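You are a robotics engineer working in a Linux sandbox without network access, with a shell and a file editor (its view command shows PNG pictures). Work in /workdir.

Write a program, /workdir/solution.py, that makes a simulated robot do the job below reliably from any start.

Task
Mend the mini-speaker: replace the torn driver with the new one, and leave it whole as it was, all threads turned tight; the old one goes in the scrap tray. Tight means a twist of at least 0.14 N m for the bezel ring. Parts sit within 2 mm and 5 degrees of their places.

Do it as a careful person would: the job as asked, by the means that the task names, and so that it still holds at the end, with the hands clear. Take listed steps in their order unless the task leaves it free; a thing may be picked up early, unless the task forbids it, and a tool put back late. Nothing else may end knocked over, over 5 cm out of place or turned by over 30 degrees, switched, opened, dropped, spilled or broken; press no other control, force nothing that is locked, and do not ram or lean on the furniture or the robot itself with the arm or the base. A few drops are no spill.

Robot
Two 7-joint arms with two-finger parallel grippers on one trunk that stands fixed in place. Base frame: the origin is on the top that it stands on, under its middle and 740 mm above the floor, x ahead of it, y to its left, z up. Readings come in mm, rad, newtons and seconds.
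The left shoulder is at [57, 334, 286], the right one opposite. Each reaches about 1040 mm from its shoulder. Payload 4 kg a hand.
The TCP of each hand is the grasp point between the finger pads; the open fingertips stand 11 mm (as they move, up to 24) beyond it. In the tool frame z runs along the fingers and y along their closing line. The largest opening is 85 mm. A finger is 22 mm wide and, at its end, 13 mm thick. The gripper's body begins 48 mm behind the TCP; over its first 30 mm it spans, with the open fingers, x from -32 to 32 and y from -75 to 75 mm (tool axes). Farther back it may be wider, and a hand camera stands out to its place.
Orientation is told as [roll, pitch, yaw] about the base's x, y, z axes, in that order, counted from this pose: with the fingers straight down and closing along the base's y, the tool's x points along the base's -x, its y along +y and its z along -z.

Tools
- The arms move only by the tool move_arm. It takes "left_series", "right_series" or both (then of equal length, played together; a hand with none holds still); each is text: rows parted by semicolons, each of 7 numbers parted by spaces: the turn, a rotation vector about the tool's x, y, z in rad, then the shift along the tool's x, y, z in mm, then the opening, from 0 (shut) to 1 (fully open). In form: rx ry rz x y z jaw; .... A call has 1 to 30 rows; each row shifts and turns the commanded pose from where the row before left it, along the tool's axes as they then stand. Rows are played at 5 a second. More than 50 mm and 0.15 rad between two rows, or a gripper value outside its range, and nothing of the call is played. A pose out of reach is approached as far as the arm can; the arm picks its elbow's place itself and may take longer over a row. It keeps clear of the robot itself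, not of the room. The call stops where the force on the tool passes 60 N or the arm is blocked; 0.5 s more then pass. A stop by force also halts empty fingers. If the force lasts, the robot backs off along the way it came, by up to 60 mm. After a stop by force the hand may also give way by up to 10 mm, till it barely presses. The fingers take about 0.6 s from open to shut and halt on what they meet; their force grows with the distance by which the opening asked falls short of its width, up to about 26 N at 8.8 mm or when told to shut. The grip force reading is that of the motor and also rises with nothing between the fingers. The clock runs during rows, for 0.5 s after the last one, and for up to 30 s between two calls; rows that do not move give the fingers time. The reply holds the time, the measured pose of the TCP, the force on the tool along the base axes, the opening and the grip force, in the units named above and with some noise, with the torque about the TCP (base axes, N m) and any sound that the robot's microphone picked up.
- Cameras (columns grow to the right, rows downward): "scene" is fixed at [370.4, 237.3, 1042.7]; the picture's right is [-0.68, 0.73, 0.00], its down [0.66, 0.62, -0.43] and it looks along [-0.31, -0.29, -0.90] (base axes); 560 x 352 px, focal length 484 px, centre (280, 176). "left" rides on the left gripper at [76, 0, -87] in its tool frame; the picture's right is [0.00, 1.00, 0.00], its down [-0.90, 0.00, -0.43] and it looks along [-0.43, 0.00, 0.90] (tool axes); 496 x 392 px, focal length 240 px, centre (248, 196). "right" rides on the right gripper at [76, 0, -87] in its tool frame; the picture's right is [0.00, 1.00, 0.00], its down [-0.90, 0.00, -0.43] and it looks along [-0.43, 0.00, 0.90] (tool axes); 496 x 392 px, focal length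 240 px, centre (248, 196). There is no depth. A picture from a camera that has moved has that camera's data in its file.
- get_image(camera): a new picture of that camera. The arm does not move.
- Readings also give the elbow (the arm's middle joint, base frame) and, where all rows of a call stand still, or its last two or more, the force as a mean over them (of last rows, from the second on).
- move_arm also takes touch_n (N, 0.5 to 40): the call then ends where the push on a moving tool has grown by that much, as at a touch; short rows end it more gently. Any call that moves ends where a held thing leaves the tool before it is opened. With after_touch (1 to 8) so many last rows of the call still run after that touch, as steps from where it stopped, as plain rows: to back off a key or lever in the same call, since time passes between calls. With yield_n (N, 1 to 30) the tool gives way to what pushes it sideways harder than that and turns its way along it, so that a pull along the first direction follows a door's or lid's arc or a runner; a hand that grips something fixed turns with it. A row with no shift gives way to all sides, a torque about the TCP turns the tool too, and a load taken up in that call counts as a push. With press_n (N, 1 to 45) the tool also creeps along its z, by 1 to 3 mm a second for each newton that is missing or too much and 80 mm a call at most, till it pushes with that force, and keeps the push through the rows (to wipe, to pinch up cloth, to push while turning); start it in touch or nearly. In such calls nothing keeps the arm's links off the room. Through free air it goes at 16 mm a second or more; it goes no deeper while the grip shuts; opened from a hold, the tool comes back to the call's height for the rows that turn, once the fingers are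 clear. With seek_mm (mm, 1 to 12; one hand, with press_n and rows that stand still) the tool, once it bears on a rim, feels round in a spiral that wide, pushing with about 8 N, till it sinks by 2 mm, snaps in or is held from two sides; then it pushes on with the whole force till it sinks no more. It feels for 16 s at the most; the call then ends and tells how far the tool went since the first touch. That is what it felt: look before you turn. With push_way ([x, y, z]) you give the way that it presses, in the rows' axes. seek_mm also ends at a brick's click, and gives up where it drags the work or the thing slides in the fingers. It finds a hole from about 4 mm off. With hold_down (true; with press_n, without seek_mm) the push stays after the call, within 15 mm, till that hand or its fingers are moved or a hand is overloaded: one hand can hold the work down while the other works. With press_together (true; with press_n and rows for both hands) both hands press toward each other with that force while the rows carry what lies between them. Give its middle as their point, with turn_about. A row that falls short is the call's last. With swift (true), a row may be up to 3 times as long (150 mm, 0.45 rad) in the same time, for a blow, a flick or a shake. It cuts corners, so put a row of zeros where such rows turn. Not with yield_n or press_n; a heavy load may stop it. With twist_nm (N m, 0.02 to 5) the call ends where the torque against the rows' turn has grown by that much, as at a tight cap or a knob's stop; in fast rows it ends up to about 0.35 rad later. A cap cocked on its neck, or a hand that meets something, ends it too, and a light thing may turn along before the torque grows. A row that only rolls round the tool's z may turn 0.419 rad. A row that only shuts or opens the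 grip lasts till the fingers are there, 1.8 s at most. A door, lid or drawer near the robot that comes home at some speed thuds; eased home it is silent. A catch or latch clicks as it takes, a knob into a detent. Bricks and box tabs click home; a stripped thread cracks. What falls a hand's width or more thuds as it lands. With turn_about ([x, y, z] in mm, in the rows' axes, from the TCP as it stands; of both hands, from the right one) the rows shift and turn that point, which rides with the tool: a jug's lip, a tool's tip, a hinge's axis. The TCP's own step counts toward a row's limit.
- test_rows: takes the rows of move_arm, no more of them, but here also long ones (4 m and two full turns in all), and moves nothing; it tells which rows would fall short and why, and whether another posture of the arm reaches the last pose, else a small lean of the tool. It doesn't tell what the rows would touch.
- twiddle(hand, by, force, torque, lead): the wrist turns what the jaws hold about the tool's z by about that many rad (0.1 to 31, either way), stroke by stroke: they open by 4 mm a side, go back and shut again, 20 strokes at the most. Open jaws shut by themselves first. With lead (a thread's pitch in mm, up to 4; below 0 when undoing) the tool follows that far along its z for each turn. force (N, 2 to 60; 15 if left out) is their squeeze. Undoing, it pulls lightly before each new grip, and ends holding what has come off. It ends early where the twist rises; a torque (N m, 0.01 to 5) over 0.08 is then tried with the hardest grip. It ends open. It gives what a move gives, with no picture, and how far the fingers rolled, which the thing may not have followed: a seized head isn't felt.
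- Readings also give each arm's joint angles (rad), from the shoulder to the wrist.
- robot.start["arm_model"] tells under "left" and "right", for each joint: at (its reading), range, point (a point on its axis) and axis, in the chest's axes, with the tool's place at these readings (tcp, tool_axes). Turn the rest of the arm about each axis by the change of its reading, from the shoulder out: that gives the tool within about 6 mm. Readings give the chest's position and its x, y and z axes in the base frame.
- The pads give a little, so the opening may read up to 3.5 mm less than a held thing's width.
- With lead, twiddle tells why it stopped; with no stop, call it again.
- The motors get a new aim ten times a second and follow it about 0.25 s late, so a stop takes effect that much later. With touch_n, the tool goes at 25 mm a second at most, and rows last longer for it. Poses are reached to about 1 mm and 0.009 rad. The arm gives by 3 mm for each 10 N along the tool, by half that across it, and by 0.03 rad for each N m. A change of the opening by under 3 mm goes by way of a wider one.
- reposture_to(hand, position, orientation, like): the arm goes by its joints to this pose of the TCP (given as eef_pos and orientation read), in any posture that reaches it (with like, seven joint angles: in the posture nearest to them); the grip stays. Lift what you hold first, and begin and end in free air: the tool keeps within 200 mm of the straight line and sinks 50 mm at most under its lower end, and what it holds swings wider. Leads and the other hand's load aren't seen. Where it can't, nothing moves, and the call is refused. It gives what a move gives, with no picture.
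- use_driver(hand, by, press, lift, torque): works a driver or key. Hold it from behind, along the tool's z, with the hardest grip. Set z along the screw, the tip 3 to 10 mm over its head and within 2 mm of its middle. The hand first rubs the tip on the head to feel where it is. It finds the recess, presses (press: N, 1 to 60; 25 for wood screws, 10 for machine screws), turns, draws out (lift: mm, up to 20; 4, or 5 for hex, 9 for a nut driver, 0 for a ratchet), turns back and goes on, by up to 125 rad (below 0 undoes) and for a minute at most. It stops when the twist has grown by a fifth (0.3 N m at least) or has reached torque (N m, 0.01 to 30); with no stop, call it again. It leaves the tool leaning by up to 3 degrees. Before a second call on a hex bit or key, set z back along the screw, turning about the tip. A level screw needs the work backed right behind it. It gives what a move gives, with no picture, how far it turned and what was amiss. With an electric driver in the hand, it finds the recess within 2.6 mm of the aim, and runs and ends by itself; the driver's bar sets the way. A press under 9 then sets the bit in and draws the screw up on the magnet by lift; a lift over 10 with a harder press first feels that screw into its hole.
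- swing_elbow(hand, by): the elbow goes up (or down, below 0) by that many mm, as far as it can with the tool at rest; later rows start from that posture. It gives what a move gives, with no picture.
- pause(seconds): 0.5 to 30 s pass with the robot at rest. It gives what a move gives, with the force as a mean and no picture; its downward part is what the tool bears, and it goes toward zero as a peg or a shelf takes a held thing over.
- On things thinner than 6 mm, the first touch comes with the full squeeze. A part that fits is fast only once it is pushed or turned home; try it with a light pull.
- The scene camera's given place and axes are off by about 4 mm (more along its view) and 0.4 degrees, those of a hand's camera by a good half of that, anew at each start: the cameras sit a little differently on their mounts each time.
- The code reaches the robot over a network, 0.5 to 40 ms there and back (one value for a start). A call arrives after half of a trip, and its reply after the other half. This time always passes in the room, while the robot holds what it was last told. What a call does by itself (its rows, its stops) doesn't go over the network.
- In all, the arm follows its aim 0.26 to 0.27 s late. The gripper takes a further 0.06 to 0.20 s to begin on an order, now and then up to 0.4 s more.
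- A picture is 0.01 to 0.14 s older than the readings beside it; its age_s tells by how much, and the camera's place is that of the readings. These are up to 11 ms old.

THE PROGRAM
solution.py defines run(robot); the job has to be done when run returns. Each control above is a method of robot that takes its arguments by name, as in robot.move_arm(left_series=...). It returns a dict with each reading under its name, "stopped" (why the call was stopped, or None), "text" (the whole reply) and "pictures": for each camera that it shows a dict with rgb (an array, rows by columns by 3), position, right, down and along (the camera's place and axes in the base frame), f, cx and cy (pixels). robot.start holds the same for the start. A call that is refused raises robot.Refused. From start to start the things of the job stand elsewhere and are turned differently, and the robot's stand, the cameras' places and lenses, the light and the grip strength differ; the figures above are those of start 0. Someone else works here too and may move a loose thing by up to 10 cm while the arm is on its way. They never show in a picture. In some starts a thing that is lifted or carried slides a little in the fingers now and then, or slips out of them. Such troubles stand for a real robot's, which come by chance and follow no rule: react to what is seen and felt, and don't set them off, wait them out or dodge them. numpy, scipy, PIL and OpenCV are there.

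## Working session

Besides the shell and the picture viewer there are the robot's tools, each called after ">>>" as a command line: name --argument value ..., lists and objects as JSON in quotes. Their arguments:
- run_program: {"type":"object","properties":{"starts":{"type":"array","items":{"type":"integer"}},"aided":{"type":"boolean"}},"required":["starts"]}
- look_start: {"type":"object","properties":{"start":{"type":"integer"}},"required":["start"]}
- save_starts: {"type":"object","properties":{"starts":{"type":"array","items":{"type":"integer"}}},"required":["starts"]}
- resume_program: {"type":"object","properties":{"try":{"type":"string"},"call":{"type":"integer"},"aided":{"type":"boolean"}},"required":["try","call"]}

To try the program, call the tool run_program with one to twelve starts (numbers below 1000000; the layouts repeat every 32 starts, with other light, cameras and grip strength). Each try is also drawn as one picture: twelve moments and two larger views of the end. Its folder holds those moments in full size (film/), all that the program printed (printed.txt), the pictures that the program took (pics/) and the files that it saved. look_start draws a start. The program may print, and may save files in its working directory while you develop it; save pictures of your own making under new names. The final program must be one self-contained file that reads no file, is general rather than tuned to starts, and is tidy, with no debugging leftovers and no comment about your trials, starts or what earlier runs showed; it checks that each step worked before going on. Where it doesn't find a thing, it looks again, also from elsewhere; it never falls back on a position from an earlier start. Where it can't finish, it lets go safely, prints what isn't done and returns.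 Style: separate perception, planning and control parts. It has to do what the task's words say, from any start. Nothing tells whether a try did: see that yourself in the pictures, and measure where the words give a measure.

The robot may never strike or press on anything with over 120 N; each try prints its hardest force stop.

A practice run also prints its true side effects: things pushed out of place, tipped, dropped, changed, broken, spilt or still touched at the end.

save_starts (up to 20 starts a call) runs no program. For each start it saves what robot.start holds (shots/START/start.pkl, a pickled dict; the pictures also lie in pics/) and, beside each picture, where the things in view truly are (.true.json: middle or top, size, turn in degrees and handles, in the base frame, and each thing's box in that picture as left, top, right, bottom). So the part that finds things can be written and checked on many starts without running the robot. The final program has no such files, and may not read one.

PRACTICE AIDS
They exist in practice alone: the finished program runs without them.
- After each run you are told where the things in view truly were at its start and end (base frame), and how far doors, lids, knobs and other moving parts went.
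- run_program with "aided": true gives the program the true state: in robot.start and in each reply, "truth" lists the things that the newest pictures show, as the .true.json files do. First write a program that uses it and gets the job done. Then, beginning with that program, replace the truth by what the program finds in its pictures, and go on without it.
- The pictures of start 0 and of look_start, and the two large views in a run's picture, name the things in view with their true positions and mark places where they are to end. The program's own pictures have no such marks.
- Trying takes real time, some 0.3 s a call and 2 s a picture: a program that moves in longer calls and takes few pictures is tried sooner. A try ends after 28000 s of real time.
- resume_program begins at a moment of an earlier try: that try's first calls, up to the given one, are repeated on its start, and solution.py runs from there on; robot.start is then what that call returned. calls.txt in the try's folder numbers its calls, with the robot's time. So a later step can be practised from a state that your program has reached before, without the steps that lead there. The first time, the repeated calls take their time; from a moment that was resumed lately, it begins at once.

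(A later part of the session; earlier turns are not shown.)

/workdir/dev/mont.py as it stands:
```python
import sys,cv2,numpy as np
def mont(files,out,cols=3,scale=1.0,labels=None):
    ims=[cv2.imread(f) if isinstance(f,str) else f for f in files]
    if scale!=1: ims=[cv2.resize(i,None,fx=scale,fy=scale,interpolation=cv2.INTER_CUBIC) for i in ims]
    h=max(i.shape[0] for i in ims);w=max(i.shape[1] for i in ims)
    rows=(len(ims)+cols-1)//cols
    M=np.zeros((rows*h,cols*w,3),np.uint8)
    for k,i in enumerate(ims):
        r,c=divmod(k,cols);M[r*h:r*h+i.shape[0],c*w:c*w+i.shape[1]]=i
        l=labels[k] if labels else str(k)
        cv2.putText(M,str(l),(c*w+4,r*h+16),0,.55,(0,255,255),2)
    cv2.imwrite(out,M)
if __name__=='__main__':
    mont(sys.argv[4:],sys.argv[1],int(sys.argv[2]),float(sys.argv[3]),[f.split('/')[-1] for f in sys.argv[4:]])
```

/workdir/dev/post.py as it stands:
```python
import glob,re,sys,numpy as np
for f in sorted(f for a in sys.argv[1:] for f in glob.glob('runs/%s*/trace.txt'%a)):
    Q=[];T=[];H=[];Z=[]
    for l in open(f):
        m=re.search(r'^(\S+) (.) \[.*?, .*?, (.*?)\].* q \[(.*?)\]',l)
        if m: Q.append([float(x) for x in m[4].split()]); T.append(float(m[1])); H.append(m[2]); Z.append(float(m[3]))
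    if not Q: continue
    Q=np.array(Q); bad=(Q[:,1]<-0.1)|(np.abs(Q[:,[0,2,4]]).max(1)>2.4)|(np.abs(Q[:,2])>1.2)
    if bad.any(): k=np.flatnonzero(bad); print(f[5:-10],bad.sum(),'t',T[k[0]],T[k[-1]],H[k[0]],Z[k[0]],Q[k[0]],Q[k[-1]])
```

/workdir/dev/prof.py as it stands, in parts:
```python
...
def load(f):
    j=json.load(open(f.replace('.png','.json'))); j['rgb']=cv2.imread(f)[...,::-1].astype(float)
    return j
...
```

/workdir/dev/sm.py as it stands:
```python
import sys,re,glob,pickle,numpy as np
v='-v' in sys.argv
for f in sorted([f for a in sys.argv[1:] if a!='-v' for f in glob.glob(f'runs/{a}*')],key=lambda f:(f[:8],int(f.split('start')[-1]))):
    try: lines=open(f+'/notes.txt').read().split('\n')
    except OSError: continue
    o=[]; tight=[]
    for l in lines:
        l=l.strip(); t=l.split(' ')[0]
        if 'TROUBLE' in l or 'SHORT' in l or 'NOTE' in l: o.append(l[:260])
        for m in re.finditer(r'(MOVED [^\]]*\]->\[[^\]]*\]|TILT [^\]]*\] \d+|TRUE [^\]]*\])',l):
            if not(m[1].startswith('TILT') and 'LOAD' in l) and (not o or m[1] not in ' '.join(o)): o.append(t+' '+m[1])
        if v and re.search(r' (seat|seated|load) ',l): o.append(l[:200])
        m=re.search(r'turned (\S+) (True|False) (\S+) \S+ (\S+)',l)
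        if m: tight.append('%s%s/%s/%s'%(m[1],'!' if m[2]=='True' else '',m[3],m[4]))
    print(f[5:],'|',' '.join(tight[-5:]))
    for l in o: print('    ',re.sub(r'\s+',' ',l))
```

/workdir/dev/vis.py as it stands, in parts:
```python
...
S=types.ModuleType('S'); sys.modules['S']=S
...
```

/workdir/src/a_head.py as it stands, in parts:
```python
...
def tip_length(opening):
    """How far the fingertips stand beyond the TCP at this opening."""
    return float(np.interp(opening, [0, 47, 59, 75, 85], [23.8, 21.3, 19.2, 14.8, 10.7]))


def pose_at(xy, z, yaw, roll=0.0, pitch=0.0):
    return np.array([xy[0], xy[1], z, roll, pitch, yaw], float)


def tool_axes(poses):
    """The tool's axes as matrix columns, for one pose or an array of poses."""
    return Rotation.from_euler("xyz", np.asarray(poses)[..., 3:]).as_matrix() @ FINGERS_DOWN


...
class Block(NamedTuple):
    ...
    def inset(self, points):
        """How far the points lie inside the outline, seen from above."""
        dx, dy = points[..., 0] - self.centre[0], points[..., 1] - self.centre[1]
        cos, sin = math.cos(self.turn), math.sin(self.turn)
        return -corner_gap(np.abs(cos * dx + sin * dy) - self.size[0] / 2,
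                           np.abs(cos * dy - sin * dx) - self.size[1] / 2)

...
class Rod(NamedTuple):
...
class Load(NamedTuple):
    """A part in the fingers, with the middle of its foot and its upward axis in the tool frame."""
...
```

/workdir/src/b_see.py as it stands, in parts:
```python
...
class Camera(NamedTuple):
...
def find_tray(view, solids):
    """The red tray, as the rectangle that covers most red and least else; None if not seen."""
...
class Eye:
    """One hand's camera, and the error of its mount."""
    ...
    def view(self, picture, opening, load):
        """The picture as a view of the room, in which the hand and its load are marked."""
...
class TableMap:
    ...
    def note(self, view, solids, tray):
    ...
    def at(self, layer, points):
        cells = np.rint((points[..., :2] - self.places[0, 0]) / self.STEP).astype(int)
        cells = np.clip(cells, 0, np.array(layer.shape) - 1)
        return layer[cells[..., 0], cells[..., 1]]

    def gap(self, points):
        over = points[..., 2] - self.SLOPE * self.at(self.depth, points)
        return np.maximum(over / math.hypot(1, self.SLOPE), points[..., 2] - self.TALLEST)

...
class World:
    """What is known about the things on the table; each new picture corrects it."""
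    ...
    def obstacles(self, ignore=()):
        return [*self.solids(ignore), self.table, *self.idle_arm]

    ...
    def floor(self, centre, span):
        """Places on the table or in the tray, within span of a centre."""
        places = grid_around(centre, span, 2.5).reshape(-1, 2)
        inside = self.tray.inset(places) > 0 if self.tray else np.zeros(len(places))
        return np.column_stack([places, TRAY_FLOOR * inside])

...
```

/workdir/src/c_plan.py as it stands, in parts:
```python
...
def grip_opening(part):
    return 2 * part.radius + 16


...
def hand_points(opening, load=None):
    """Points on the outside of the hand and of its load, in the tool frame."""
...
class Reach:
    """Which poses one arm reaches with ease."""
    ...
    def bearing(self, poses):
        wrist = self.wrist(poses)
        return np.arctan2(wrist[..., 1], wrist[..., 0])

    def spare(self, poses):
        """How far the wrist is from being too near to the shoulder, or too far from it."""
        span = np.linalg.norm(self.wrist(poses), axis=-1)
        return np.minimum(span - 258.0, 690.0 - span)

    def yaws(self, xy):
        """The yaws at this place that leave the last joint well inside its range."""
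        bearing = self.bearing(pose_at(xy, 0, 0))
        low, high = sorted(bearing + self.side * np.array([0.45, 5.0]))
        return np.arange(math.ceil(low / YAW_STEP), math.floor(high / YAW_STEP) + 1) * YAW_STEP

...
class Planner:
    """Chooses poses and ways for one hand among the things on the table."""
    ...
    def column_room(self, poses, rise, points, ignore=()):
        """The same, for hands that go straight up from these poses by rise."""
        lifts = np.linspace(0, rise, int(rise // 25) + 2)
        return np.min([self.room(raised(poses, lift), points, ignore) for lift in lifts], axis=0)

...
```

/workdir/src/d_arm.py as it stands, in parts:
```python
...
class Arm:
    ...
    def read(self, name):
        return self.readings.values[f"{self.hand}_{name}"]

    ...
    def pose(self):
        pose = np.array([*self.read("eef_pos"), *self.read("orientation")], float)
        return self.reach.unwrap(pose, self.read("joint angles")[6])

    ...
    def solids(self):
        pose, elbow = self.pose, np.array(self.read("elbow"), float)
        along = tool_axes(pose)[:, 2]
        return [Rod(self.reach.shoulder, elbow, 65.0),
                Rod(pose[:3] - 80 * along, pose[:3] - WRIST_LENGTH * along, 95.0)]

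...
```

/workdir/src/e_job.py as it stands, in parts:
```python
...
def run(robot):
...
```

>>> run_program --starts '[18,20,21,23,24,25,26,27,28,29,30,31]' --aided true

```text
start 18: the program ran to its end; ended at 514 s after 447 calls; force stops 0; side effects: none; picture: runs/041_start18/film.png
truly, at the start (base frame, mm): mini-speaker body middle [91.0, -70.0, 27.0], turned -94.0 degrees; new driver middle [42.0, -217.0, 14.0], turned -85.0 degrees; mesh cap middle [91.0, -70.0, 68.0], turned -94.0 degrees; bezel ring middle [91.0, -70.0, 61.0], turned -94.0 degrees; torn driver middle [91.0, -70.0, 53.0], turned -94.0 degrees; can scrap top [120.0, 160.0, 4.0], turned -90.0 degrees; lid middle [550.0, -430.0, 153.0], turned -70.0 degrees; leaflet middle [400.0, 6.0, 133.0], turned -90.0 degrees; penetrating oil can middle [550.0, -430.0, 81.0], turned -70.0 degrees
truly, at the end (base frame, mm): mini-speaker body middle [112.0, -81.0, 27.0], turned -89.0 degrees; new driver middle [112.0, -80.0, 53.0], turned 49.0 degrees; mesh cap middle [112.0, -80.0, 68.0], turned 12.0 degrees; bezel ring middle [112.0, -81.0, 61.0], turned -26.0 degrees; torn driver middle [118.0, 151.0, 18.0], turned -66.0 degrees; can scrap top [120.0, 160.0, 4.0], turned -90.0 degrees; scrap tray middle [120.0, 160.0, 14.0], turned -90.0 degrees; leaflet middle [400.0, 6.0, 133.0], turned -90.0 degrees; lid middle [550.0, -430.0, 153.0], turned -70.0 degrees; penetrating oil can middle [550.0, -430.0, 81.0], turned -70.0 degrees

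start 20: the program ran to its end; ended at 400 s after 363 calls; force stops 0; side effects: none; picture: runs/041_start20/film.png
truly, at the start (base frame, mm): mini-speaker body middle [6.0, 189.0, 27.0], turned -78.0 degrees; new driver middle [222.0, -86.0, 14.0], turned 116.0 degrees; mesh cap middle [6.0, 189.0, 68.0], turned -78.0 degrees; bezel ring middle [6.0, 189.0, 61.0], turned -78.0 degrees; torn driver middle [6.0, 189.0, 53.0], turned -78.0 degrees; can scrap top [182.0, 121.0, 4.0], turned -38.0 degrees; leaflet middle [453.0, 134.0, 133.0], turned -80.0 degrees; cross screwdriver middle [250.0, 569.0, 101.0], turned -90.0 degrees; glue bottle middle [550.0, 520.0, 88.0], turned -90.0 degrees; electric cross screwdriver middle [249.0, 653.0, 159.0], turned -90.0 degrees; scrap tray middle [182.0, 121.0, 14.0], turned -38.0 degrees; lid middle [550.0, -280.0, 153.0], turned -70.0 degrees; penetrating oil can middle [550.0, -280.0, 81.0], turned -70.0 degrees
truly, at the end (base frame, mm): mini-speaker body middle [4.0, 194.0, 27.0], turned -74.0 degrees; new driver middle [4.0, 194.0, 53.0], turned 106.0 degrees; mesh cap middle [98.0, 248.0, 5.0], turned -115.0 degrees; bezel ring middle [229.0, 250.0, 15.0], turned 45.0 degrees; torn driver middle [181.0, 124.0, 18.0], turned -54.0 degrees; can scrap top [182.0, 121.0, 4.0], turned -38.0 degrees; leaflet middle [453.0, 134.0, 133.0], turned -80.0 degrees; scrap tray middle [182.0, 121.0, 14.0], turned -38.0 degrees; cross screwdriver middle [250.0, 569.0, 101.0], turned -90.0 degrees; glue bottle middle [550.0, 520.0, 88.0], turned -90.0 degrees
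Stopped: the hand has no room to grip the mesh cap. Not done: fit the mesh cap; fit the bezel ring; screw the bezel ring tight.

start 21: the program ran to its end; ended at 505 s after 444 calls; force stops 0; side effects: none; picture: runs/041_start21/film.png
truly, at the start (base frame, mm): mini-speaker body middle [205.0, -164.0, 27.0], turned -49.0 degrees; new driver middle [21.0, -218.0, 14.0], turned 81.0 degrees; mesh cap middle [205.0, -164.0, 68.0], turned -49.0 degrees; bezel ring middle [205.0, -164.0, 61.0], turned -49.0 degrees; can scrap top [120.0, 110.0, 4.0], turned -90.0 degrees; leaflet middle [428.0, -89.0, 133.0], turned -107.0 degrees; lid middle [550.0, -480.0, 153.0], turned -70.0 degrees; penetrating oil can middle [550.0, -480.0, 81.0], turned -70.0 degrees
truly, at the end (base frame, mm): mini-speaker body middle [208.0, -173.0, 27.0], turned -52.0 degrees; new driver middle [207.0, -173.0, 53.0], turned 97.0 degrees; mesh cap middle [207.0, -173.0, 68.0], turned -83.0 degrees; bezel ring middle [208.0, -173.0, 61.0], turned 47.0 degrees; torn driver middle [117.0, 107.0, 18.0], turned -68.0 degrees; can scrap top [120.0, 110.0, 4.0], turned -90.0 degrees; leaflet middle [428.0, -89.0, 133.0], turned -107.0 degrees; lid middle [550.0, -480.0, 153.0], turned -70.0 degrees; scrap tray middle [120.0, 110.0, 14.0], turned -90.0 degrees; penetrating oil can middle [550.0, -480.0, 81.0], turned -70.0 degrees

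start 23: the program ran to its end; ended at 484 s after 407 calls; force stops 0; side effects: none; picture: runs/041_start23/film.png
truly, at the start (base frame, mm): mini-speaker body middle [113.0, -10.0, 27.0], turned -87.0 degrees; bezel ring middle [113.0, -10.0, 61.0], turned -87.0 degrees; can scrap top [162.0, 137.0, 4.0], turned 116.0 degrees; leaflet middle [413.0, 214.0, 133.0], turned -83.0 degrees; lid middle [550.0, -280.0, 153.0], turned -70.0 degrees; penetrating oil can middle [550.0, -280.0, 81.0], turned -70.0 degrees; scrap tray middle [162.0, 137.0, 14.0], turned 116.0 degrees; glue bottle middle [550.0, 520.0, 88.0], turned -90.0 degrees; cross screwdriver middle [250.0, 569.0, 101.0], turned -90.0 degrees
truly, at the end (base frame, mm): mini-speaker body middle [137.0, -7.0, 27.0], turned -90.0 degrees; new driver middle [137.0, -8.0, 53.0], turned 33.0 degrees; mesh cap middle [137.0, -8.0, 68.0], turned -101.0 degrees; bezel ring middle [137.0, -7.0, 61.0], turned -39.0 degrees; torn driver middle [162.0, 135.0, 18.0], turned -75.0 degrees; can scrap top [162.0, 137.0, 4.0], turned 116.0 degrees; scrap tray middle [162.0, 137.0, 14.0], turned 116.0 degrees; leaflet middle [413.0, 214.0, 133.0], turned -83.0 degrees; cross screwdriver middle [250.0, 569.0, 101.0], turned -90.0 degrees; glue bottle middle [550.0, 520.0, 88.0], turned -90.0 degrees

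start 24: the program ran to its end; ended at 483 s after 418 calls; force stops 0; side effects: none; picture: runs/041_start24/film.png
truly, at the start (base frame, mm): mini-speaker body middle [33.0, 123.0, 27.0], turned 89.0 degrees; new driver middle [114.0, 133.0, 14.0], turned 84.0 degrees; mesh cap middle [33.0, 123.0, 68.0], turned 89.0 degrees; bezel ring middle [33.0, 123.0, 61.0], turned 89.0 degrees; torn driver middle [33.0, 123.0, 53.0], turned 89.0 degrees; can scrap top [30.0, -160.0, 4.0], turned 90.0 degrees
truly, at the end (base frame, mm): mini-speaker body middle [30.0, 131.0, 27.0], turned 89.0 degrees; new driver middle [30.0, 131.0, 53.0], turned 84.0 degrees; mesh cap middle [30.0, 131.0, 68.0], turned 168.0 degrees; bezel ring middle [30.0, 131.0, 61.0], turned 160.0 degrees; torn driver middle [32.0, -159.0, 18.0], turned 80.0 degrees; can scrap top [30.0, -160.0, 4.0], turned 90.0 degrees; leaflet middle [-254.0, 102.0, 133.0], turned 75.0 degrees; scrap tray middle [30.0, -160.0, 14.0], turned 90.0 degrees

start 25: the program ran to its end; ended at 486 s after 412 calls; force stops 0; side effects: none; picture: runs/041_start25/film.png
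truly, at the start (base frame, mm): mini-speaker body middle [86.0, 85.0, 27.0], turned 57.0 degrees; new driver middle [11.0, 210.0, 14.0], turned -167.0 degrees; mesh cap middle [86.0, 85.0, 68.0], turned 57.0 degrees; bezel ring middle [86.0, 85.0, 61.0], turned 57.0 degrees; torn driver middle [86.0, 85.0, 53.0], turned 57.0 degrees; can scrap top [30.0, -160.0, 4.0], turned 90.0 degrees
truly, at the end (base frame, mm): mini-speaker body middle [83.0, 96.0, 27.0], turned 54.0 degrees; new driver middle [83.0, 96.0, 53.0], turned -172.0 degrees; mesh cap middle [84.0, 96.0, 68.0], turned 14.0 degrees; bezel ring middle [83.0, 96.0, 61.0], turned 73.0 degrees; torn driver middle [30.0, -151.0, 18.0], turned -1.0 degrees; can scrap top [30.0, -160.0, 4.0], turned 90.0 degrees; leaflet middle [-211.0, 48.0, 133.0], turned 99.0 degrees; scrap tray middle [30.0, -160.0, 14.0], turned 90.0 degrees

start 26: the program ran to its end; ended at 549 s after 457 calls; force stops 0; side effects: none; picture: runs/041_start26/film.png
truly, at the start (base frame, mm): new driver middle [108.0, -46.0, 14.0], turned -49.0 degrees; mesh cap middle [35.0, -138.0, 68.0], turned -45.0 degrees; bezel ring middle [35.0, -138.0, 61.0], turned -45.0 degrees; can scrap top [70.0, 160.0, 4.0], turned -90.0 degrees; lid middle [500.0, -430.0, 153.0], turned -70.0 degrees; penetrating oil can middle [500.0, -430.0, 81.0], turned -70.0 degrees; leaflet middle [359.0, -95.0, 133.0], turned -93.0 degrees
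truly, at the end (base frame, mm): mini-speaker body middle [45.0, -156.0, 27.0], turned -30.0 degrees; new driver middle [45.0, -156.0, 53.0], turned -38.0 degrees; mesh cap middle [45.0, -157.0, 68.0], turned -10.0 degrees; bezel ring middle [45.0, -156.0, 61.0], turned 11.0 degrees; torn driver middle [70.0, 151.0, 18.0], turned -92.0 degrees; can scrap top [70.0, 160.0, 4.0], turned -90.0 degrees; lid middle [500.0, -430.0, 153.0], turned -70.0 degrees; leaflet middle [359.0, -95.0, 133.0], turned -93.0 degrees; scrap tray middle [70.0, 160.0, 14.0], turned -90.0 degrees; penetrating oil can middle [500.0, -430.0, 81.0], turned -70.0 degrees

start 27: the program ran to its end; ended at 581 s after 489 calls; force stops 0; side effects: none; picture: runs/041_start27/film.png
truly, at the start (base frame, mm): new driver middle [155.0, -85.0, 14.0], turned 83.0 degrees; mesh cap middle [72.0, -96.0, 68.0], turned -129.0 degrees; bezel ring middle [72.0, -96.0, 61.0], turned -129.0 degrees; can scrap top [120.0, 110.0, 4.0], turned -90.0 degrees; lid middle [550.0, -480.0, 153.0], turned -70.0 degrees; leaflet middle [350.0, -96.0, 133.0], turned -86.0 degrees; penetrating oil can middle [550.0, -480.0, 81.0], turned -70.0 degrees; scrap tray middle [120.0, 110.0, 14.0], turned -90.0 degrees
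truly, at the end (base frame, mm): mini-speaker body middle [63.0, -133.0, 27.0], turned -118.0 degrees; new driver middle [64.0, -133.0, 53.0], turned 79.0 degrees; mesh cap middle [64.0, -133.0, 68.0], turned -173.0 degrees; bezel ring middle [63.0, -133.0, 61.0], turned -110.0 degrees; torn driver middle [118.0, 107.0, 18.0], turned -157.0 degrees; can scrap top [120.0, 110.0, 4.0], turned -90.0 degrees; leaflet middle [350.0, -96.0, 133.0], turned -86.0 degrees; scrap tray middle [120.0, 110.0, 14.0], turned -90.0 degrees; lid middle [550.0, -480.0, 153.0], turned -70.0 degrees; penetrating oil can middle [550.0, -480.0, 81.0], turned -70.0 degrees
truly, parts that move: way bar (green end pushed in: it drives in; red: o slides from -5 (shut) to 5 (open) mm: 5 at the start, 5 to 5 on the way, 5 at the end

start 28: the program ran to its end; ended at 497 s after 432 calls; force stops 0; side effects: none; picture: runs/041_start28/film.png
truly, at the start (base frame, mm): mini-speaker body middle [127.0, -28.0, 27.0], turned -131.0 degrees; new driver middle [30.0, -98.0, 14.0], turned 147.0 degrees; mesh cap middle [127.0, -28.0, 68.0], turned -131.0 degrees; bezel ring middle [127.0, -28.0, 61.0], turned -131.0 degrees; torn driver middle [127.0, -28.0, 53.0], turned -131.0 degrees; can scrap top [70.0, 160.0, 4.0], turned -90.0 degrees; lid middle [500.0, -430.0, 153.0], turned -70.0 degrees; leaflet middle [387.0, 56.0, 133.0], turned -106.0 degrees; penetrating oil can middle [500.0, -430.0, 81.0], turned -70.0 degrees; glue bottle middle [500.0, 370.0, 88.0], turned -90.0 degrees
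truly, at the end (base frame, mm): mini-speaker body middle [150.0, -35.0, 27.0], turned -134.0 degrees; new driver middle [151.0, -35.0, 53.0], turned 95.0 degrees; mesh cap middle [151.0, -36.0, 68.0], turned -125.0 degrees; bezel ring middle [150.0, -35.0, 61.0], turned -82.0 degrees; torn driver middle [68.0, 150.0, 18.0], turned -148.0 degrees; can scrap top [70.0, 160.0, 4.0], turned -90.0 degrees; leaflet middle [387.0, 56.0, 133.0], turned -106.0 degrees; scrap tray middle [70.0, 160.0, 14.0], turned -90.0 degrees; lid middle [500.0, -430.0, 153.0], turned -70.0 degrees; penetrating oil can middle [500.0, -430.0, 81.0], turned -70.0 degrees

start 29: the program ran to its end; ended at 513 s after 436 calls; force stops 0; side effects: none; picture: runs/041_start29/film.png
truly, at the start (base frame, mm): mini-speaker body middle [91.0, -92.0, 27.0], turned -37.0 degrees; new driver middle [43.0, -234.0, 14.0], turned -118.0 degrees; mesh cap middle [91.0, -92.0, 68.0], turned -37.0 degrees; bezel ring middle [91.0, -92.0, 61.0], turned -37.0 degrees; can scrap top [70.0, 160.0, 4.0], turned -90.0 degrees; lid middle [500.0, -430.0, 153.0], turned -70.0 degrees; penetrating oil can middle [500.0, -430.0, 81.0], turned -70.0 degrees; leaflet middle [346.0, -131.0, 133.0], turned -107.0 degrees
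truly, at the end (base frame, mm): mini-speaker body middle [98.0, -96.0, 27.0], turned -39.0 degrees; new driver middle [98.0, -97.0, 53.0], turned -12.0 degrees; mesh cap middle [98.0, -97.0, 68.0], turned 13.0 degrees; bezel ring middle [98.0, -96.0, 61.0], turned 43.0 degrees; torn driver middle [69.0, 148.0, 18.0], turned 38.0 degrees; can scrap top [70.0, 160.0, 4.0], turned -90.0 degrees; leaflet middle [346.0, -131.0, 133.0], turned -107.0 degrees; lid middle [500.0, -430.0, 153.0], turned -70.0 degrees; scrap tray middle [70.0, 160.0, 14.0], turned -90.0 degrees; penetrating oil can middle [500.0, -430.0, 81.0], turned -70.0 degrees

start 30: the program ran to its end; ended at 501 s after 419 calls; force stops 0; side effects: none; picture: runs/041_start30/film.png
truly, at the start (base frame, mm): mini-speaker body middle [120.0, -150.0, 27.0], turned -152.0 degrees; new driver middle [115.0, 9.0, 14.0], turned 109.0 degrees; mesh cap middle [120.0, -150.0, 68.0], turned -152.0 degrees; bezel ring middle [120.0, -150.0, 61.0], turned -152.0 degrees; can scrap top [120.0, 160.0, 4.0], turned -90.0 degrees; lid middle [550.0, -430.0, 153.0], turned -70.0 degrees; leaflet middle [413.0, 24.0, 133.0], turned -82.0 degrees; penetrating oil can middle [550.0, -430.0, 81.0], turned -70.0 degrees
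truly, at the end (base frame, mm): mini-speaker body middle [120.0, -157.0, 27.0], turned -154.0 degrees; new driver middle [119.0, -157.0, 53.0], turned 105.0 degrees; mesh cap middle [119.0, -157.0, 68.0], turned -103.0 degrees; bezel ring middle [120.0, -157.0, 61.0], turned -82.0 degrees; torn driver middle [122.0, 157.0, 18.0], turned -117.0 degrees; can scrap top [120.0, 160.0, 4.0], turned -90.0 degrees; lid middle [550.0, -430.0, 153.0], turned -70.0 degrees; leaflet middle [413.0, 24.0, 133.0], turned -82.0 degrees; scrap tray middle [120.0, 160.0, 14.0], turned -90.0 degrees; penetrating oil can middle [550.0, -430.0, 81.0], turned -70.0 degrees

start 31: the program ran to its end; ended at 574 s after 512 calls; force stops 0; side effects: none; picture: runs/041_start31/film.png
truly, at the start (base frame, mm): mini-speaker body middle [94.0, -169.0, 27.0], turned -72.0 degrees; new driver middle [183.0, -157.0, 14.0], turned -165.0 degrees; mesh cap middle [94.0, -169.0, 68.0], turned -72.0 degrees; bezel ring middle [94.0, -169.0, 61.0], turned -72.0 degrees; torn driver middle [94.0, -169.0, 53.0], turned -72.0 degrees; can scrap top [120.0, 110.0, 4.0], turned -90.0 degrees; lid middle [550.0, -480.0, 153.0], turned -70.0 degrees; penetrating oil can middle [550.0, -480.0, 81.0], turned -70.0 degrees; leaflet middle [390.0, 51.0, 133.0], turned -96.0 degrees; glue bottle middle [550.0, 320.0, 88.0], turned -90.0 degrees
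truly, at the end (base frame, mm): mini-speaker body middle [95.0, -193.0, 27.0], turned -74.0 degrees; new driver middle [95.0, -193.0, 53.0], turned -169.0 degrees; mesh cap middle [95.0, -194.0, 68.0], turned -56.0 degrees; bezel ring middle [95.0, -193.0, 61.0], turned -20.0 degrees; torn driver middle [119.0, 111.0, 18.0], turned -76.0 degrees; can scrap top [120.0, 110.0, 4.0], turned -90.0 degrees; lid middle [550.0, -480.0, 153.0], turned -70.0 degrees; scrap tray middle [120.0, 110.0, 14.0], turned -90.0 degrees; leaflet middle [390.0, 51.0, 133.0], turned -96.0 degrees; penetrating oil can middle [550.0, -480.0, 81.0], turned -70.0 degrees
```

```bash
cd /workdir; python3 dev/sm.py 041; python3 dev/post.py 041; cat runs/041*/printed.txt
```

```text
041_start18 | -1.04/-0.04/3.58 -2.50!/0.06/1.08 0.00!/0.02/1.08 0.01!/0.01/1.10 -0.00!/0.05/1.10
     64.6 MOVED mini-speaker body [ 91. -70. 27.]->[111. -71. 27.]
     504.9 NOTE holds 0.01 0.00 True 1.10
     513.9 NOTE end th 1.10
041_start20 | 2.26/0.01/6.74 2.27/0.00/8.99 2.27/-0.02/11.22 2.27/-0.09/13.47 1.19/0.02/14.66
     10.2 TRUE new driver [222. -86. 14.]
     346.2 TROUBLE the hand has no room to grip the mesh cap ['hover_over', '<lambda>', 'grip_at', 'grip_pose', 'best_pose']
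     358.3 TROUBLE the hand has no room to grip the mesh cap ['hover_over', '<lambda>', 'grip_at', 'grip_pose', 'best_pose']
     363.0 TROUBLE the hand has no room to grip the mesh cap ['hover_over', '<lambda>', 'grip_at', 'grip_pose', 'best_pose']
     367.9 TROUBLE the hand has no room to grip the mesh cap ['hover_over', '<lambda>', 'grip_at', 'grip_pose', 'best_pose']
     372.6 TROUBLE the hand has no room to grip the mesh cap ['hover_over', '<lambda>', 'grip_at', 'grip_pose', 'best_pose']
     377.0 TROUBLE the hand has no room to grip the mesh cap ['hover_over', '<lambda>', 'grip_at', 'grip_pose', 'best_pose']
     381.5 TROUBLE the hand has no room to grip the mesh cap ['hover_over', '<lambda>', 'grip_at', 'grip_pose', 'best_pose']
     386.4 TROUBLE the hand has no room to grip the mesh cap ['hover_over', '<lambda>', 'grip_at', 'grip_pose', 'best_pose']
     391.2 TROUBLE the hand has no room to grip the mesh cap ['hover_over', '<lambda>', 'grip_at', 'grip_pose', 'best_pose']
     395.8 TROUBLE the hand has no room to grip the mesh cap ['hover_over', '<lambda>', 'grip_at', 'grip_pose', 'best_pose']
     400.4 TROUBLE the hand has no room to grip the mesh cap ['hover_over', '<lambda>', 'grip_at', 'grip_pose', 'best_pose']
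     400.4 NOTE end th 14.64
041_start21 | -0.33/0.03/2.69 -0.72!/0.02/1.95 -0.25!/-0.04/1.71 0.01!/0.01/1.73 -0.01!/0.01/1.73
     214.7 TRUE mesh cap [ 111. -150. 5.]
     497.1 NOTE holds 0.01 0.01 True 1.73
     505.4 NOTE end th 1.73
041_start23 | -0.34/0.03/3.00 -2.13!/0.03/0.87 -0.01!/0.05/0.89 0.00!/0.00/0.89 -0.00!/-0.03/0.89
     63.9 MOVED mini-speaker body [113. -10. 27.]->[134. -10. 27.]
     478.2 NOTE holds 0.00 0.00 True 0.89
     483.8 NOTE end th 0.89
041_start24 | -0.33/0.01/3.33 -2.14!/0.05/1.22 -0.01!/0.07/1.22 0.00!/0.04/1.24 -0.00!/0.08/1.24
     474.6 NOTE holds 0.00 0.00 True 1.24
     483.0 NOTE end th 1.24
041_start25 | -0.28/0.02/2.72 -2.42!/-0.04/0.33 -0.01!/-0.01/0.33 0.00!/-0.02/0.33 -0.01!/0.01/0.35
     257.1 TRUE mesh cap [-70. 171. 5.]
     479.3 NOTE holds 0.00 0.01 True 0.35
     486.1 NOTE end th 0.33
041_start26 | -0.02/-0.02/0.73 0.00!/-0.03/0.72 -0.01!/0.01/0.73 0.00!/-0.02/0.73 -0.00!/-0.05/0.72
     497.5 NOTE holds 0.00 0.02 False 0.73
     505.7 MOVED mini-speaker body [ 33. -145. 27.]->[ 45. -153. 27.]
     542.4 NOTE holds 0.00 0.00 True 0.72
     548.5 NOTE end th 0.72
041_start27 | -0.76!/0.04/6.58 -0.31/0.04/6.27 0.11!/-0.02/6.39 0.07/-0.25/6.44 -0.00!/-0.01/6.42
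     164.8 MOVED mini-speaker body [ 69. -105. 27.]->[ 67. -119. 27.]
     183.6 TROUBLE the ring is still on its thread ['run', 'run', 'work', 'bring', 'pick']
     292.1 TRUE mesh cap [ 11. -169. 5.]
     367.3 TRUE bezel ring [ 169. -180. 15.]
     572.2 NOTE holds 0.11 0.00 True 6.42
     581.1 NOTE end th 6.42
041_start28 | -0.32/0.04/3.02 -2.13!/-0.01/0.89 -0.01!/0.00/0.91 0.01!/0.00/0.93 -0.01!/0.01/0.91
     60.9 MOVED mini-speaker body [127. -28. 27.]->[147. -29. 27.]
     489.8 NOTE holds 0.01 0.01 True 0.91
     496.6 NOTE end th 0.91
041_start29 | -0.34/0.03/3.60 -2.19!/-0.02/1.43 -0.01!/-0.02/1.43 0.00!/-0.04/1.45 -0.00!/-0.02/1.43
     505.7 NOTE holds 0.00 0.00 True 1.43
     513.4 NOTE end th 1.43
041_start30 | -0.34/0.03/3.40 -2.17!/0.00/1.26 -0.01!/-0.05/1.26 0.00!/-0.04/1.26 -0.01!/-0.03/1.26
     207.9 TRUE mesh cap [ 211. -201. 5.]
     295.4 TRUE bezel ring [210. -91. 15.]
     493.1 NOTE holds 0.00 0.01 True 1.26
     500.9 NOTE end th 1.26
041_start31 | -1.43/0.04/1.47 -0.54!/-0.04/0.93 -0.01!/-0.02/0.94 0.01!/0.01/0.93 -0.01!/0.00/0.94
     564.9 NOTE holds 0.01 0.01 True 0.94
     574.1 NOTE end th 0.94
Stopped: the hand has no room to grip the mesh cap. Not done: fit the mesh cap; fit the bezel ring; screw the bezel ring tight.
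```

```bash
cd /workdir; awk '$1>190 && $1<365' runs/041_start20/notes.txt | cut -c1-260
```

```text
 195.1 look 14 spea [  5.4 191.9   2.7] err [ 0.4 -0.1]
 204.2 gauge -1.00 0.45 13.47
 204.2 ring [  5.36 191.87   2.71] 2.27
 205.9 turned 1.19 False 0.02 -2.19 14.66 [-0.4, -1.3, 12.2] 44.10
 209.6 done unscrew the bezel ring
 212.5 look 15 spea [  5.1 192.3   2.9] err [0.1 0.3]
 226.5 weight 0.47
 230.2 picked bezel ring 58.30
 240.8 set down bezel ring 0.10 True
 247.3 look 16 beze [228.4 251.2  -0. ] err [-0.6  1.2] tray [181. 123.]
 247.3 done lay the bezel ring aside
 253.5 look 17 spea [  4.1 193.   -0. ] err [0.1 1. ]
 262.4 picked mesh cap 47.40
 270.6 set down mesh cap -0.30 True
 275.3 look 18 mesh [ 69.4 161.   -0. ] err [-0.6  1. ]
 275.3 done lay the mesh cap aside
 279.8 look 19 spea [  4.3 193.2  -0. ] err [0.3 1.2] mesh [ 69.  161.8  -0. ] err [-1.   1.8]
 290.4 picked torn driver 46.70
 295.2 look 20 mesh [ 69.5 160.5  -0. ] err [-0.5  0.5] tray [182. 121.] LOAD torn 46.7
 301.4 set down torn driver 0.20 True
 305.7 look 21 mesh [ 69.4 160.8  -0. ] err [-0.6  0.8] torn [180.6 124.3   4. ] err [-0.4  0.3] tray [182. 121.]
 305.7 done scrap the torn driver
 311.8 look 22 new  [222.1 -85.2   0. ] err [0.1 0.8]
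 320.6 picked new driver 46.70
 325.6 look 23 spea [  4.3 193.5  -0. ] err [-0.7  0.5] mesh [ 69.4 161.5  -0. ] err [-0.6  1.5] LOAD new  46.7
 336.9 seat new driver [-0.08  0.8  -0.3 ] 0.50 46.70
 341.1 look 24 spea [  4.1 194.3  -0. ] err [0.1 0.3] mesh [ 69.5 161.3  -0. ] err [-0.5  1.3]
 341.1 seated new driver [-0.78  0.44  0.88] 0.98 0.00
 341.1 done fit the new driver
 346.2 look 25 mesh [ 97.3 248.4  -0. ] err [-0.7  0.4]
 346.2 TROUBLE the hand has no room to grip the mesh cap ['hover_over', '<lambda>', 'grip_at', 'grip_pose', 'best_pose']
 351.6 look 26 spea LOST mesh [ 96.9 248.9  -0. ] err [-1.1  0.9] torn [180.3 125.1   4. ] err [-0.7  1.1] tray [176. 126.]
 355.6 look 27 spea [  2.5 194.4   0. ] err [-1.5  0.4] beze [227.  251.8  -0. ] err [-2.   1.8] mesh [ 96.9 248.7  -0. ] err [-1.1  0.7] torn [180.1 124.7   4. ] err [-0.9  0.7] tray [181. 122.]
 358.3 TROUBLE the hand has no room to grip the mesh cap ['hover_over', '<lambda>', 'grip_at', 'grip_pose', 'best_pose']
 361.2 look 28 spea [  2.9 194.7   0. ] err [-1.1  0.7] beze [227.1 251.8  -0. ] err [-1.9  1.8] mesh [ 97.3 248.7  -0. ] err [-0.7  0.7] torn [180.6 124.7   4. ] err [-0.4  0.7] tray [182. 122.]
 363.0 TROUBLE the hand has no room to grip the mesh cap ['hover_over', '<lambda>', 'grip_at', 'grip_pose', 'best_pose']
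```

View /workdir/runs/041_start20/film.png

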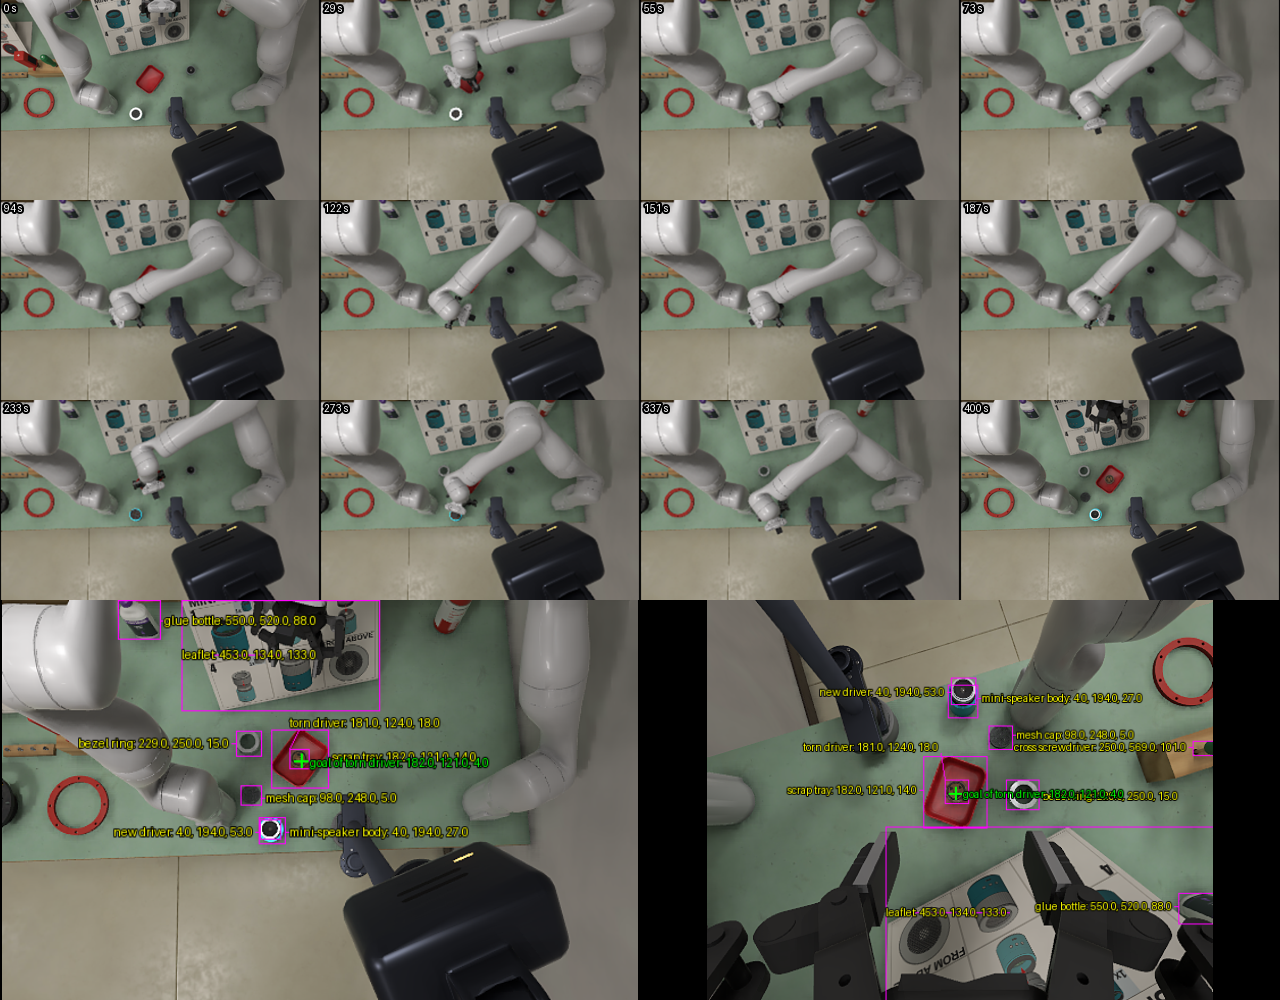

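```bash
cd /workdir; cat > dev/moves.py <<'EOF'
import glob,pickle,sys,re,numpy as np
n=0
for f in sorted(f for a in sys.argv[1:] for f in glob.glob(f'runs/{a}*/log.pkl')):
    try: L=pickle.load(open(f,'rb'))
    except Exception as e: continue
    d=f[:-8]; notes=open(d+'/notes.txt').read()
    picks=[(float(m[1]),m[2]) for m in re.finditer(r'(\S+) picked (\w+ \w*)',notes)]
    n+=1; last={}
    for l in L:
        for t in l['truth']:
            nm=t['name']
            if 'centre' not in t or not any(k in nm for k in('body','bezel','cap','new d','torn d','tray')): continue
            c=np.array(t['centre'])
            if nm in last:
                t0,c0=last[nm]
                held=any(t0-15<=tp<=l['time'] and (p.split()[0] in nm or p.startswith('speaker') and 'body' in nm) for tp,p in picks)
                if np.linalg.norm(c-c0)>25 and c[2]<30 and c0[2]<30 and not held: print(d[5:],nm,t0,l['time'],c0,c,round(np.linalg.norm(c-c0)))
            last[nm]=(l['time'],c)
print(n,'runs')
EOF
python3 dev/moves.py 02 03 04; cat dev/vis.py | head -40
```

```text
030_start11 mesh cap 251.8 256.4 [ 170. -200.    5.] [ 160. -294.    5.] 95
030_start7 bezel ring 283.3 288.0 [219.  50.  15.] [268. 125.  15.] 90
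030_start9 new driver 273.4 287.8 [ 131. -156.   14.] [ 129. -211.   14.] 55
032_start9 mesh cap 310.7 323.1 [181. -29.   5.] [133.  23.   5.] 71
037_start14 mesh cap 345.1 356.9 [ -9. 130.   5.] [14. 39.  5.] 94
038_start14 new driver 121.1 125.6 [83. 99. 14.] [ 82. 136.  14.] 37
038_start18 bezel ring 204.2 224.9 [190. -91.  15.] [222. -11.  15.] 86
041_start20 mesh cap 341.1 346.2 [ 70. 160.   5.] [ 98. 248.   5.] 92
71 runs
import sys,json,cv2,numpy as np,pickle,time,importlib
sys.path.insert(0,'/workdir/dev'); sys.path.insert(0,'/workdir')
from mont import mont
import types
S=types.ModuleType('S'); sys.modules['S']=S
import glob
exec(compile(''.join(open(f).read() for f in sorted(glob.glob('/workdir/src/[a-e]_*.py'))),'src','exec'),S.__dict__)
S.note=lambda *a:None
np.set_printoptions(precision=2,suppress=True,linewidth=200)
def loadpic(f):
    j=json.load(open(f.replace('.png','.json'))); j['rgb']=cv2.imread(f)[...,::-1].copy(); return j
def draw(rgb,view,shape,foot,scale=3,half=66,turn=np.eye(3),solids=(),gamma=.7):
    im=cv2.resize((255*(rgb[...,::-1]/255.)**gamma).astype('uint8'),None,fx=scale,fy=scale,interpolation=cv2.INTER_CUBIC)
    im[cv2.resize(view.clear,None,fx=scale,fy=scale,interpolation=0)==0]//=np.array([1,2,2],'uint8')
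    for rim in shape.rims:
        t=S.trace_rim(view,shape,rim,foot,1.5,solids)
        for p in view.camera.project(foot+t.offsets@turn.T): cv2.circle(im,tuple(((p+.5)*scale).astype(int)),1,(0,255,255),-1)
        for p in t.pixels: cv2.circle(im,tuple(((p+.5)*scale).astype(int)),1,(0,0,255),-1)
    c=((view.camera.project(foot+turn@[0,0,shape.rims[0].height])+.5)*scale).astype(int); h=half*scale
    im=cv2.copyMakeBorder(im,h,h,h,h,0); c=np.clip(c,0,[496*scale,392*scale])
    return im[c[1]:c[1]+2*h,c[0]:c[0]+2*h]
```

```bash
cd /workdir; cat > dev/rep.py <<'EOF'
from vis import *
def rebuild(run,upto=None):
    L=pickle.load(open(f'/workdir/runs/{run}/log.pkl','rb')); n=int(run.split('start')[1])%32
    st=pickle.load(open(f'/workdir/shots/{n}/start.pkl','rb'))
    P={p.name:p for p in (S.RING,S.CAP,S.NEW_DRIVER,S.TORN_DRIVER,S.SPEAKER)}
    w=S.World()
    for l in L[:upto]:
        eye=S.Eye(st,l['hand']); eye.in_tool=S.Camera(*l['in_tool']); eye.error=l['error']
        ld=l['load'] and S.Load(P[l['load'][0]],*l['load'][1:])
        v=eye.view(l['pic'],l['opening'],ld)
        w.stack=[P[k] for k in l['stack']]; w.places={P[k]:x for k,x in l['after'].items()}
        t=S.find_tray(v,[s for s in w.solids() if s is not w.tray])
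        if t: w.tray=t
        w.table.note(v,w.solids(),w.tray)
    hand=l['hand']; side=1 if hand=='left' else -1
    o=S.Reach(st,'left' if side<0 else 'right'); pose=S.pose_at((420,-300*side),420,0)
    w.idle_arm=[S.Rod(o.shoulder,o.shoulder+[50,0,417],65.),S.Rod(pose[:3]+[0,0,80],pose[:3]+[0,0,310],95.)]
    return w,S.Planner(S.Reach(st,hand),w),L,st,v
def mapimg(w,scale=4):
    t=w.table; im=np.zeros((*t.bare.shape,3),'uint8'); im[t.bare]=(60,140,60); im[t.depth>0]=(40,40,200)
    pts=np.dstack([t.places,np.ones(t.bare.shape)])
    for s in w.solids(): im[s.gap(pts)<0]=(230,230,230)
    return cv2.resize(im[::-1,::-1],None,fx=scale,fy=scale,interpolation=0)
if __name__=='__main__':
    w,pl,L,st,v=rebuild('041_start20',30)
    cv2.imwrite('/workdir/dev/m1.png',mapimg(w))
    part=S.CAP; foot=w.places[part]
    for lean in (0,.17,-.17,.34,-.34,.5,-.5):
        poses=np.array([S.pose_at(foot,foot[2]+part.tips+11*abs(lean),y,pitch=lean) for y in pl.reach.yaws(foot)])
        poses[:,:3]-=S.tip_length(48)*S.tool_axes(poses)[...,2]
        pts=S.hand_points(S.grip_opening(part))
        r=pl.column_room(poses,60,pts,[part]); k=r.argmax(); p=poses[k]
        cloud=pts@S.tool_axes(p).T+p[:3]
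        print(lean,round(p[5],2),round(r[k],1),[(type(s).__name__,round(s.gap(cloud).min())) for s in w.obstacles([part]) if s.gap(cloud).min()<25],round(pl.reach.spare(p)))
EOF
cd dev; python3 rep.py
```

```text
0 -3.32 -30.0 [('Cylinder', -30), ('Rod', -28)] 105
0.17 0.0 -26.1 [('Cylinder', -26), ('Rod', -5)] 99
-0.17 1.05 -17.8 [('Cylinder', -18), ('Cylinder', 17), ('Rod', 5)] 154
0.34 -0.35 -14.9 [('Cylinder', -15), ('Rod', 19)] 127
-0.34 -3.32 -11.3 [('Cylinder', -9)] 108
0.5 -1.92 -7.1 [('Cylinder', -7), ('Cylinder', 0), ('Tray', 17)] 176
-0.5 -3.32 -9.1 [('Cylinder', -7), ('Cylinder', 11), ('Tray', 22)] 104
```

View /workdir/dev/m1.png

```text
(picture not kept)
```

```bash
cd /workdir/dev; cat > e15.py <<'EOF'
from rep import *
import math
rng=np.random.default_rng(0)
def grips(pl,part,foot,leans,hi):
    r=pl.reach; b=r.bearing(S.pose_at(foot,0,0)); lo,h=sorted(b+r.side*np.array([.45,hi]))
    yaws=np.arange(math.ceil(lo/S.YAW_STEP),math.floor(h/S.YAW_STEP)+1)*S.YAW_STEP
    poses=np.array([S.pose_at(foot,foot[2]+part.tips+11*abs(l),y,pitch=l) for y in yaws for l in leans])
    poses[:,:3]-=S.tip_length(2*part.radius)*S.tool_axes(poses)[...,2]
    pts=S.hand_points(S.grip_opening(part))
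    room=pl.room(poses,pts,[part]); k=np.argsort(-room)[:12]
    return pl.column_room(poses[k],60,pts,[part]).max()
tot=np.zeros(5); 
for run in sys.argv[1:]:
    L=pickle.load(open(f'/workdir/runs/{run}/log.pkl','rb'))
    k=[i for i,l in enumerate(L) if l['stack']==[] and 'torn driver' in l['after'] and 'new driver' in l['after']]
    w,pl,L,st,v=rebuild(run,k[0]+1)
    row=[]
    for part in (S.NEW_DRIVER,S.CAP,S.RING):
        home=w.places[part]
        if home is None: continue
        n=0; f=np.zeros(4); bad=[]
        for _ in range(200):
            a=rng.uniform(0,6.283); foot=home+rng.uniform(50,100)*np.array([math.cos(a),math.sin(a),0])
            if min(s.gap(foot+[0,0,1]) for s in w.solids([part]))<part.radius+3 or w.tray.inset(foot)>0 or w.table.at(w.table.depth,foot)>-part.radius: continue
            n+=1
            for j,(leans,hi) in enumerate((((0,.17,-.17,.34,-.34),5.0),((.51,-.51),5.0),((0,.17,-.17,.34,-.34,.51,-.51),5.8),((.68,-.68),5.8))):
                if grips(pl,part,foot,leans,hi)>2: break
                f[j]+=1
            else: bad.append(foot[:2].round().astype(int).tolist())
            if n==25: break
        row.append(f'{part.name[:4]} {home[:2].round()} {n} {f} {bad[:2]}'); tot+=np.r_[n,f]
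    print(run,L[-1]['hand'][0],*row,sep=' | ',flush=True)
print(tot)
EOF
(timeout 560 python3 e15.py 041_start18 041_start20 041_start21 041_start23 041_start24 041_start25 > /tmp/a.txt &  timeout 560 python3 e15.py 041_start26 041_start27 041_start28 041_start29 041_start30 041_start31 > /tmp/b.txt; wait); cat /tmp/a.txt /tmp/b.txt
```

```text
041_start18 | l | new  [  43. -217.] 25 [6. 5. 5. 4.] [[-25, -271], [-9, -263]] | mesh [210. -40.] 25 [0. 0. 0. 0.] [] | beze [ 160. -170.] 25 [1. 0. 0. 0.] []
041_start20 | r | new  [221. -84.] 25 [0. 0. 0. 0.] [] | mesh [ 69. 161.] 25 [4. 3. 0. 0.] [] | beze [228. 251.] 25 [0. 0. 0. 0.] []
041_start21 | l | new  [  22. -219.] 25 [3. 3. 1. 1.] [[-15, -270]] | beze [231. -60.] 25 [0. 0. 0. 0.] []
041_start23 | r | new  [122. -89.] 25 [1. 1. 0. 0.] [] | mesh [220. -91.] 25 [0. 0. 0. 0.] [] | beze [240.  10.] 25 [0. 0. 0. 0.] []
041_start24 | r | new  [115. 133.] 25 [0. 0. 0. 0.] [] | mesh [161. 181.] 25 [12.  9.  3.  2.] [[181, 271], [176, 265]] | beze [-60. 180.] 25 [0. 0. 0. 0.] []
041_start25 | r | new  [ 12. 210.] 25 [2. 0. 0. 0.] [] | mesh [-69. 170.] 25 [1. 0. 0. 0.] [] | beze [140. 160.] 25 [5. 3. 1. 1.] [[170, 254]]
[425.  35.  24.  10.   8.]
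041_start26 | l | new  [107. -47.] 25 [0. 0. 0. 0.] [] | mesh [ -49. -170.] 25 [2. 2. 2. 2.] [[-62, -86], [-61, -78]] | beze [ 140. -161.] 25 [1. 1. 0. 0.] []
041_start27 | l | new  [156. -86.] 25 [0. 0. 0. 0.] [] | beze [ 170. -180.] 25 [0. 0. 0. 0.] []
041_start28 | l | new  [ 30. -99.] 25 [0. 0. 0. 0.] [] | mesh [199.  60.] 25 [1. 1. 1. 1.] [[113, 21]] | beze [ 150. -140.] 25 [0. 0. 0. 0.] []
041_start29 | l | new  [  44. -233.] 25 [1. 0. 0. 0.] [] | mesh [199. -59.] 25 [0. 0. 0. 0.] [] | beze [ 161. -170.] 25 [1. 0. 0. 0.] []
041_start30 | l | new  [114.   9.] 25 [0. 0. 0. 0.] [] | mesh [ 210. -202.] 25 [0. 0. 0. 0.] [] | beze [210. -92.] 25 [0. 0. 0. 0.] []
041_start31 | l | new  [ 184. -157.] 25 [0. 0. 0. 0.] [] | mesh [201. -60.] 25 [0. 0. 0. 0.] [] | beze [ 230. -250.] 25 [0. 0. 0. 0.] []
[425.   6.   4.   3.   3.]
```

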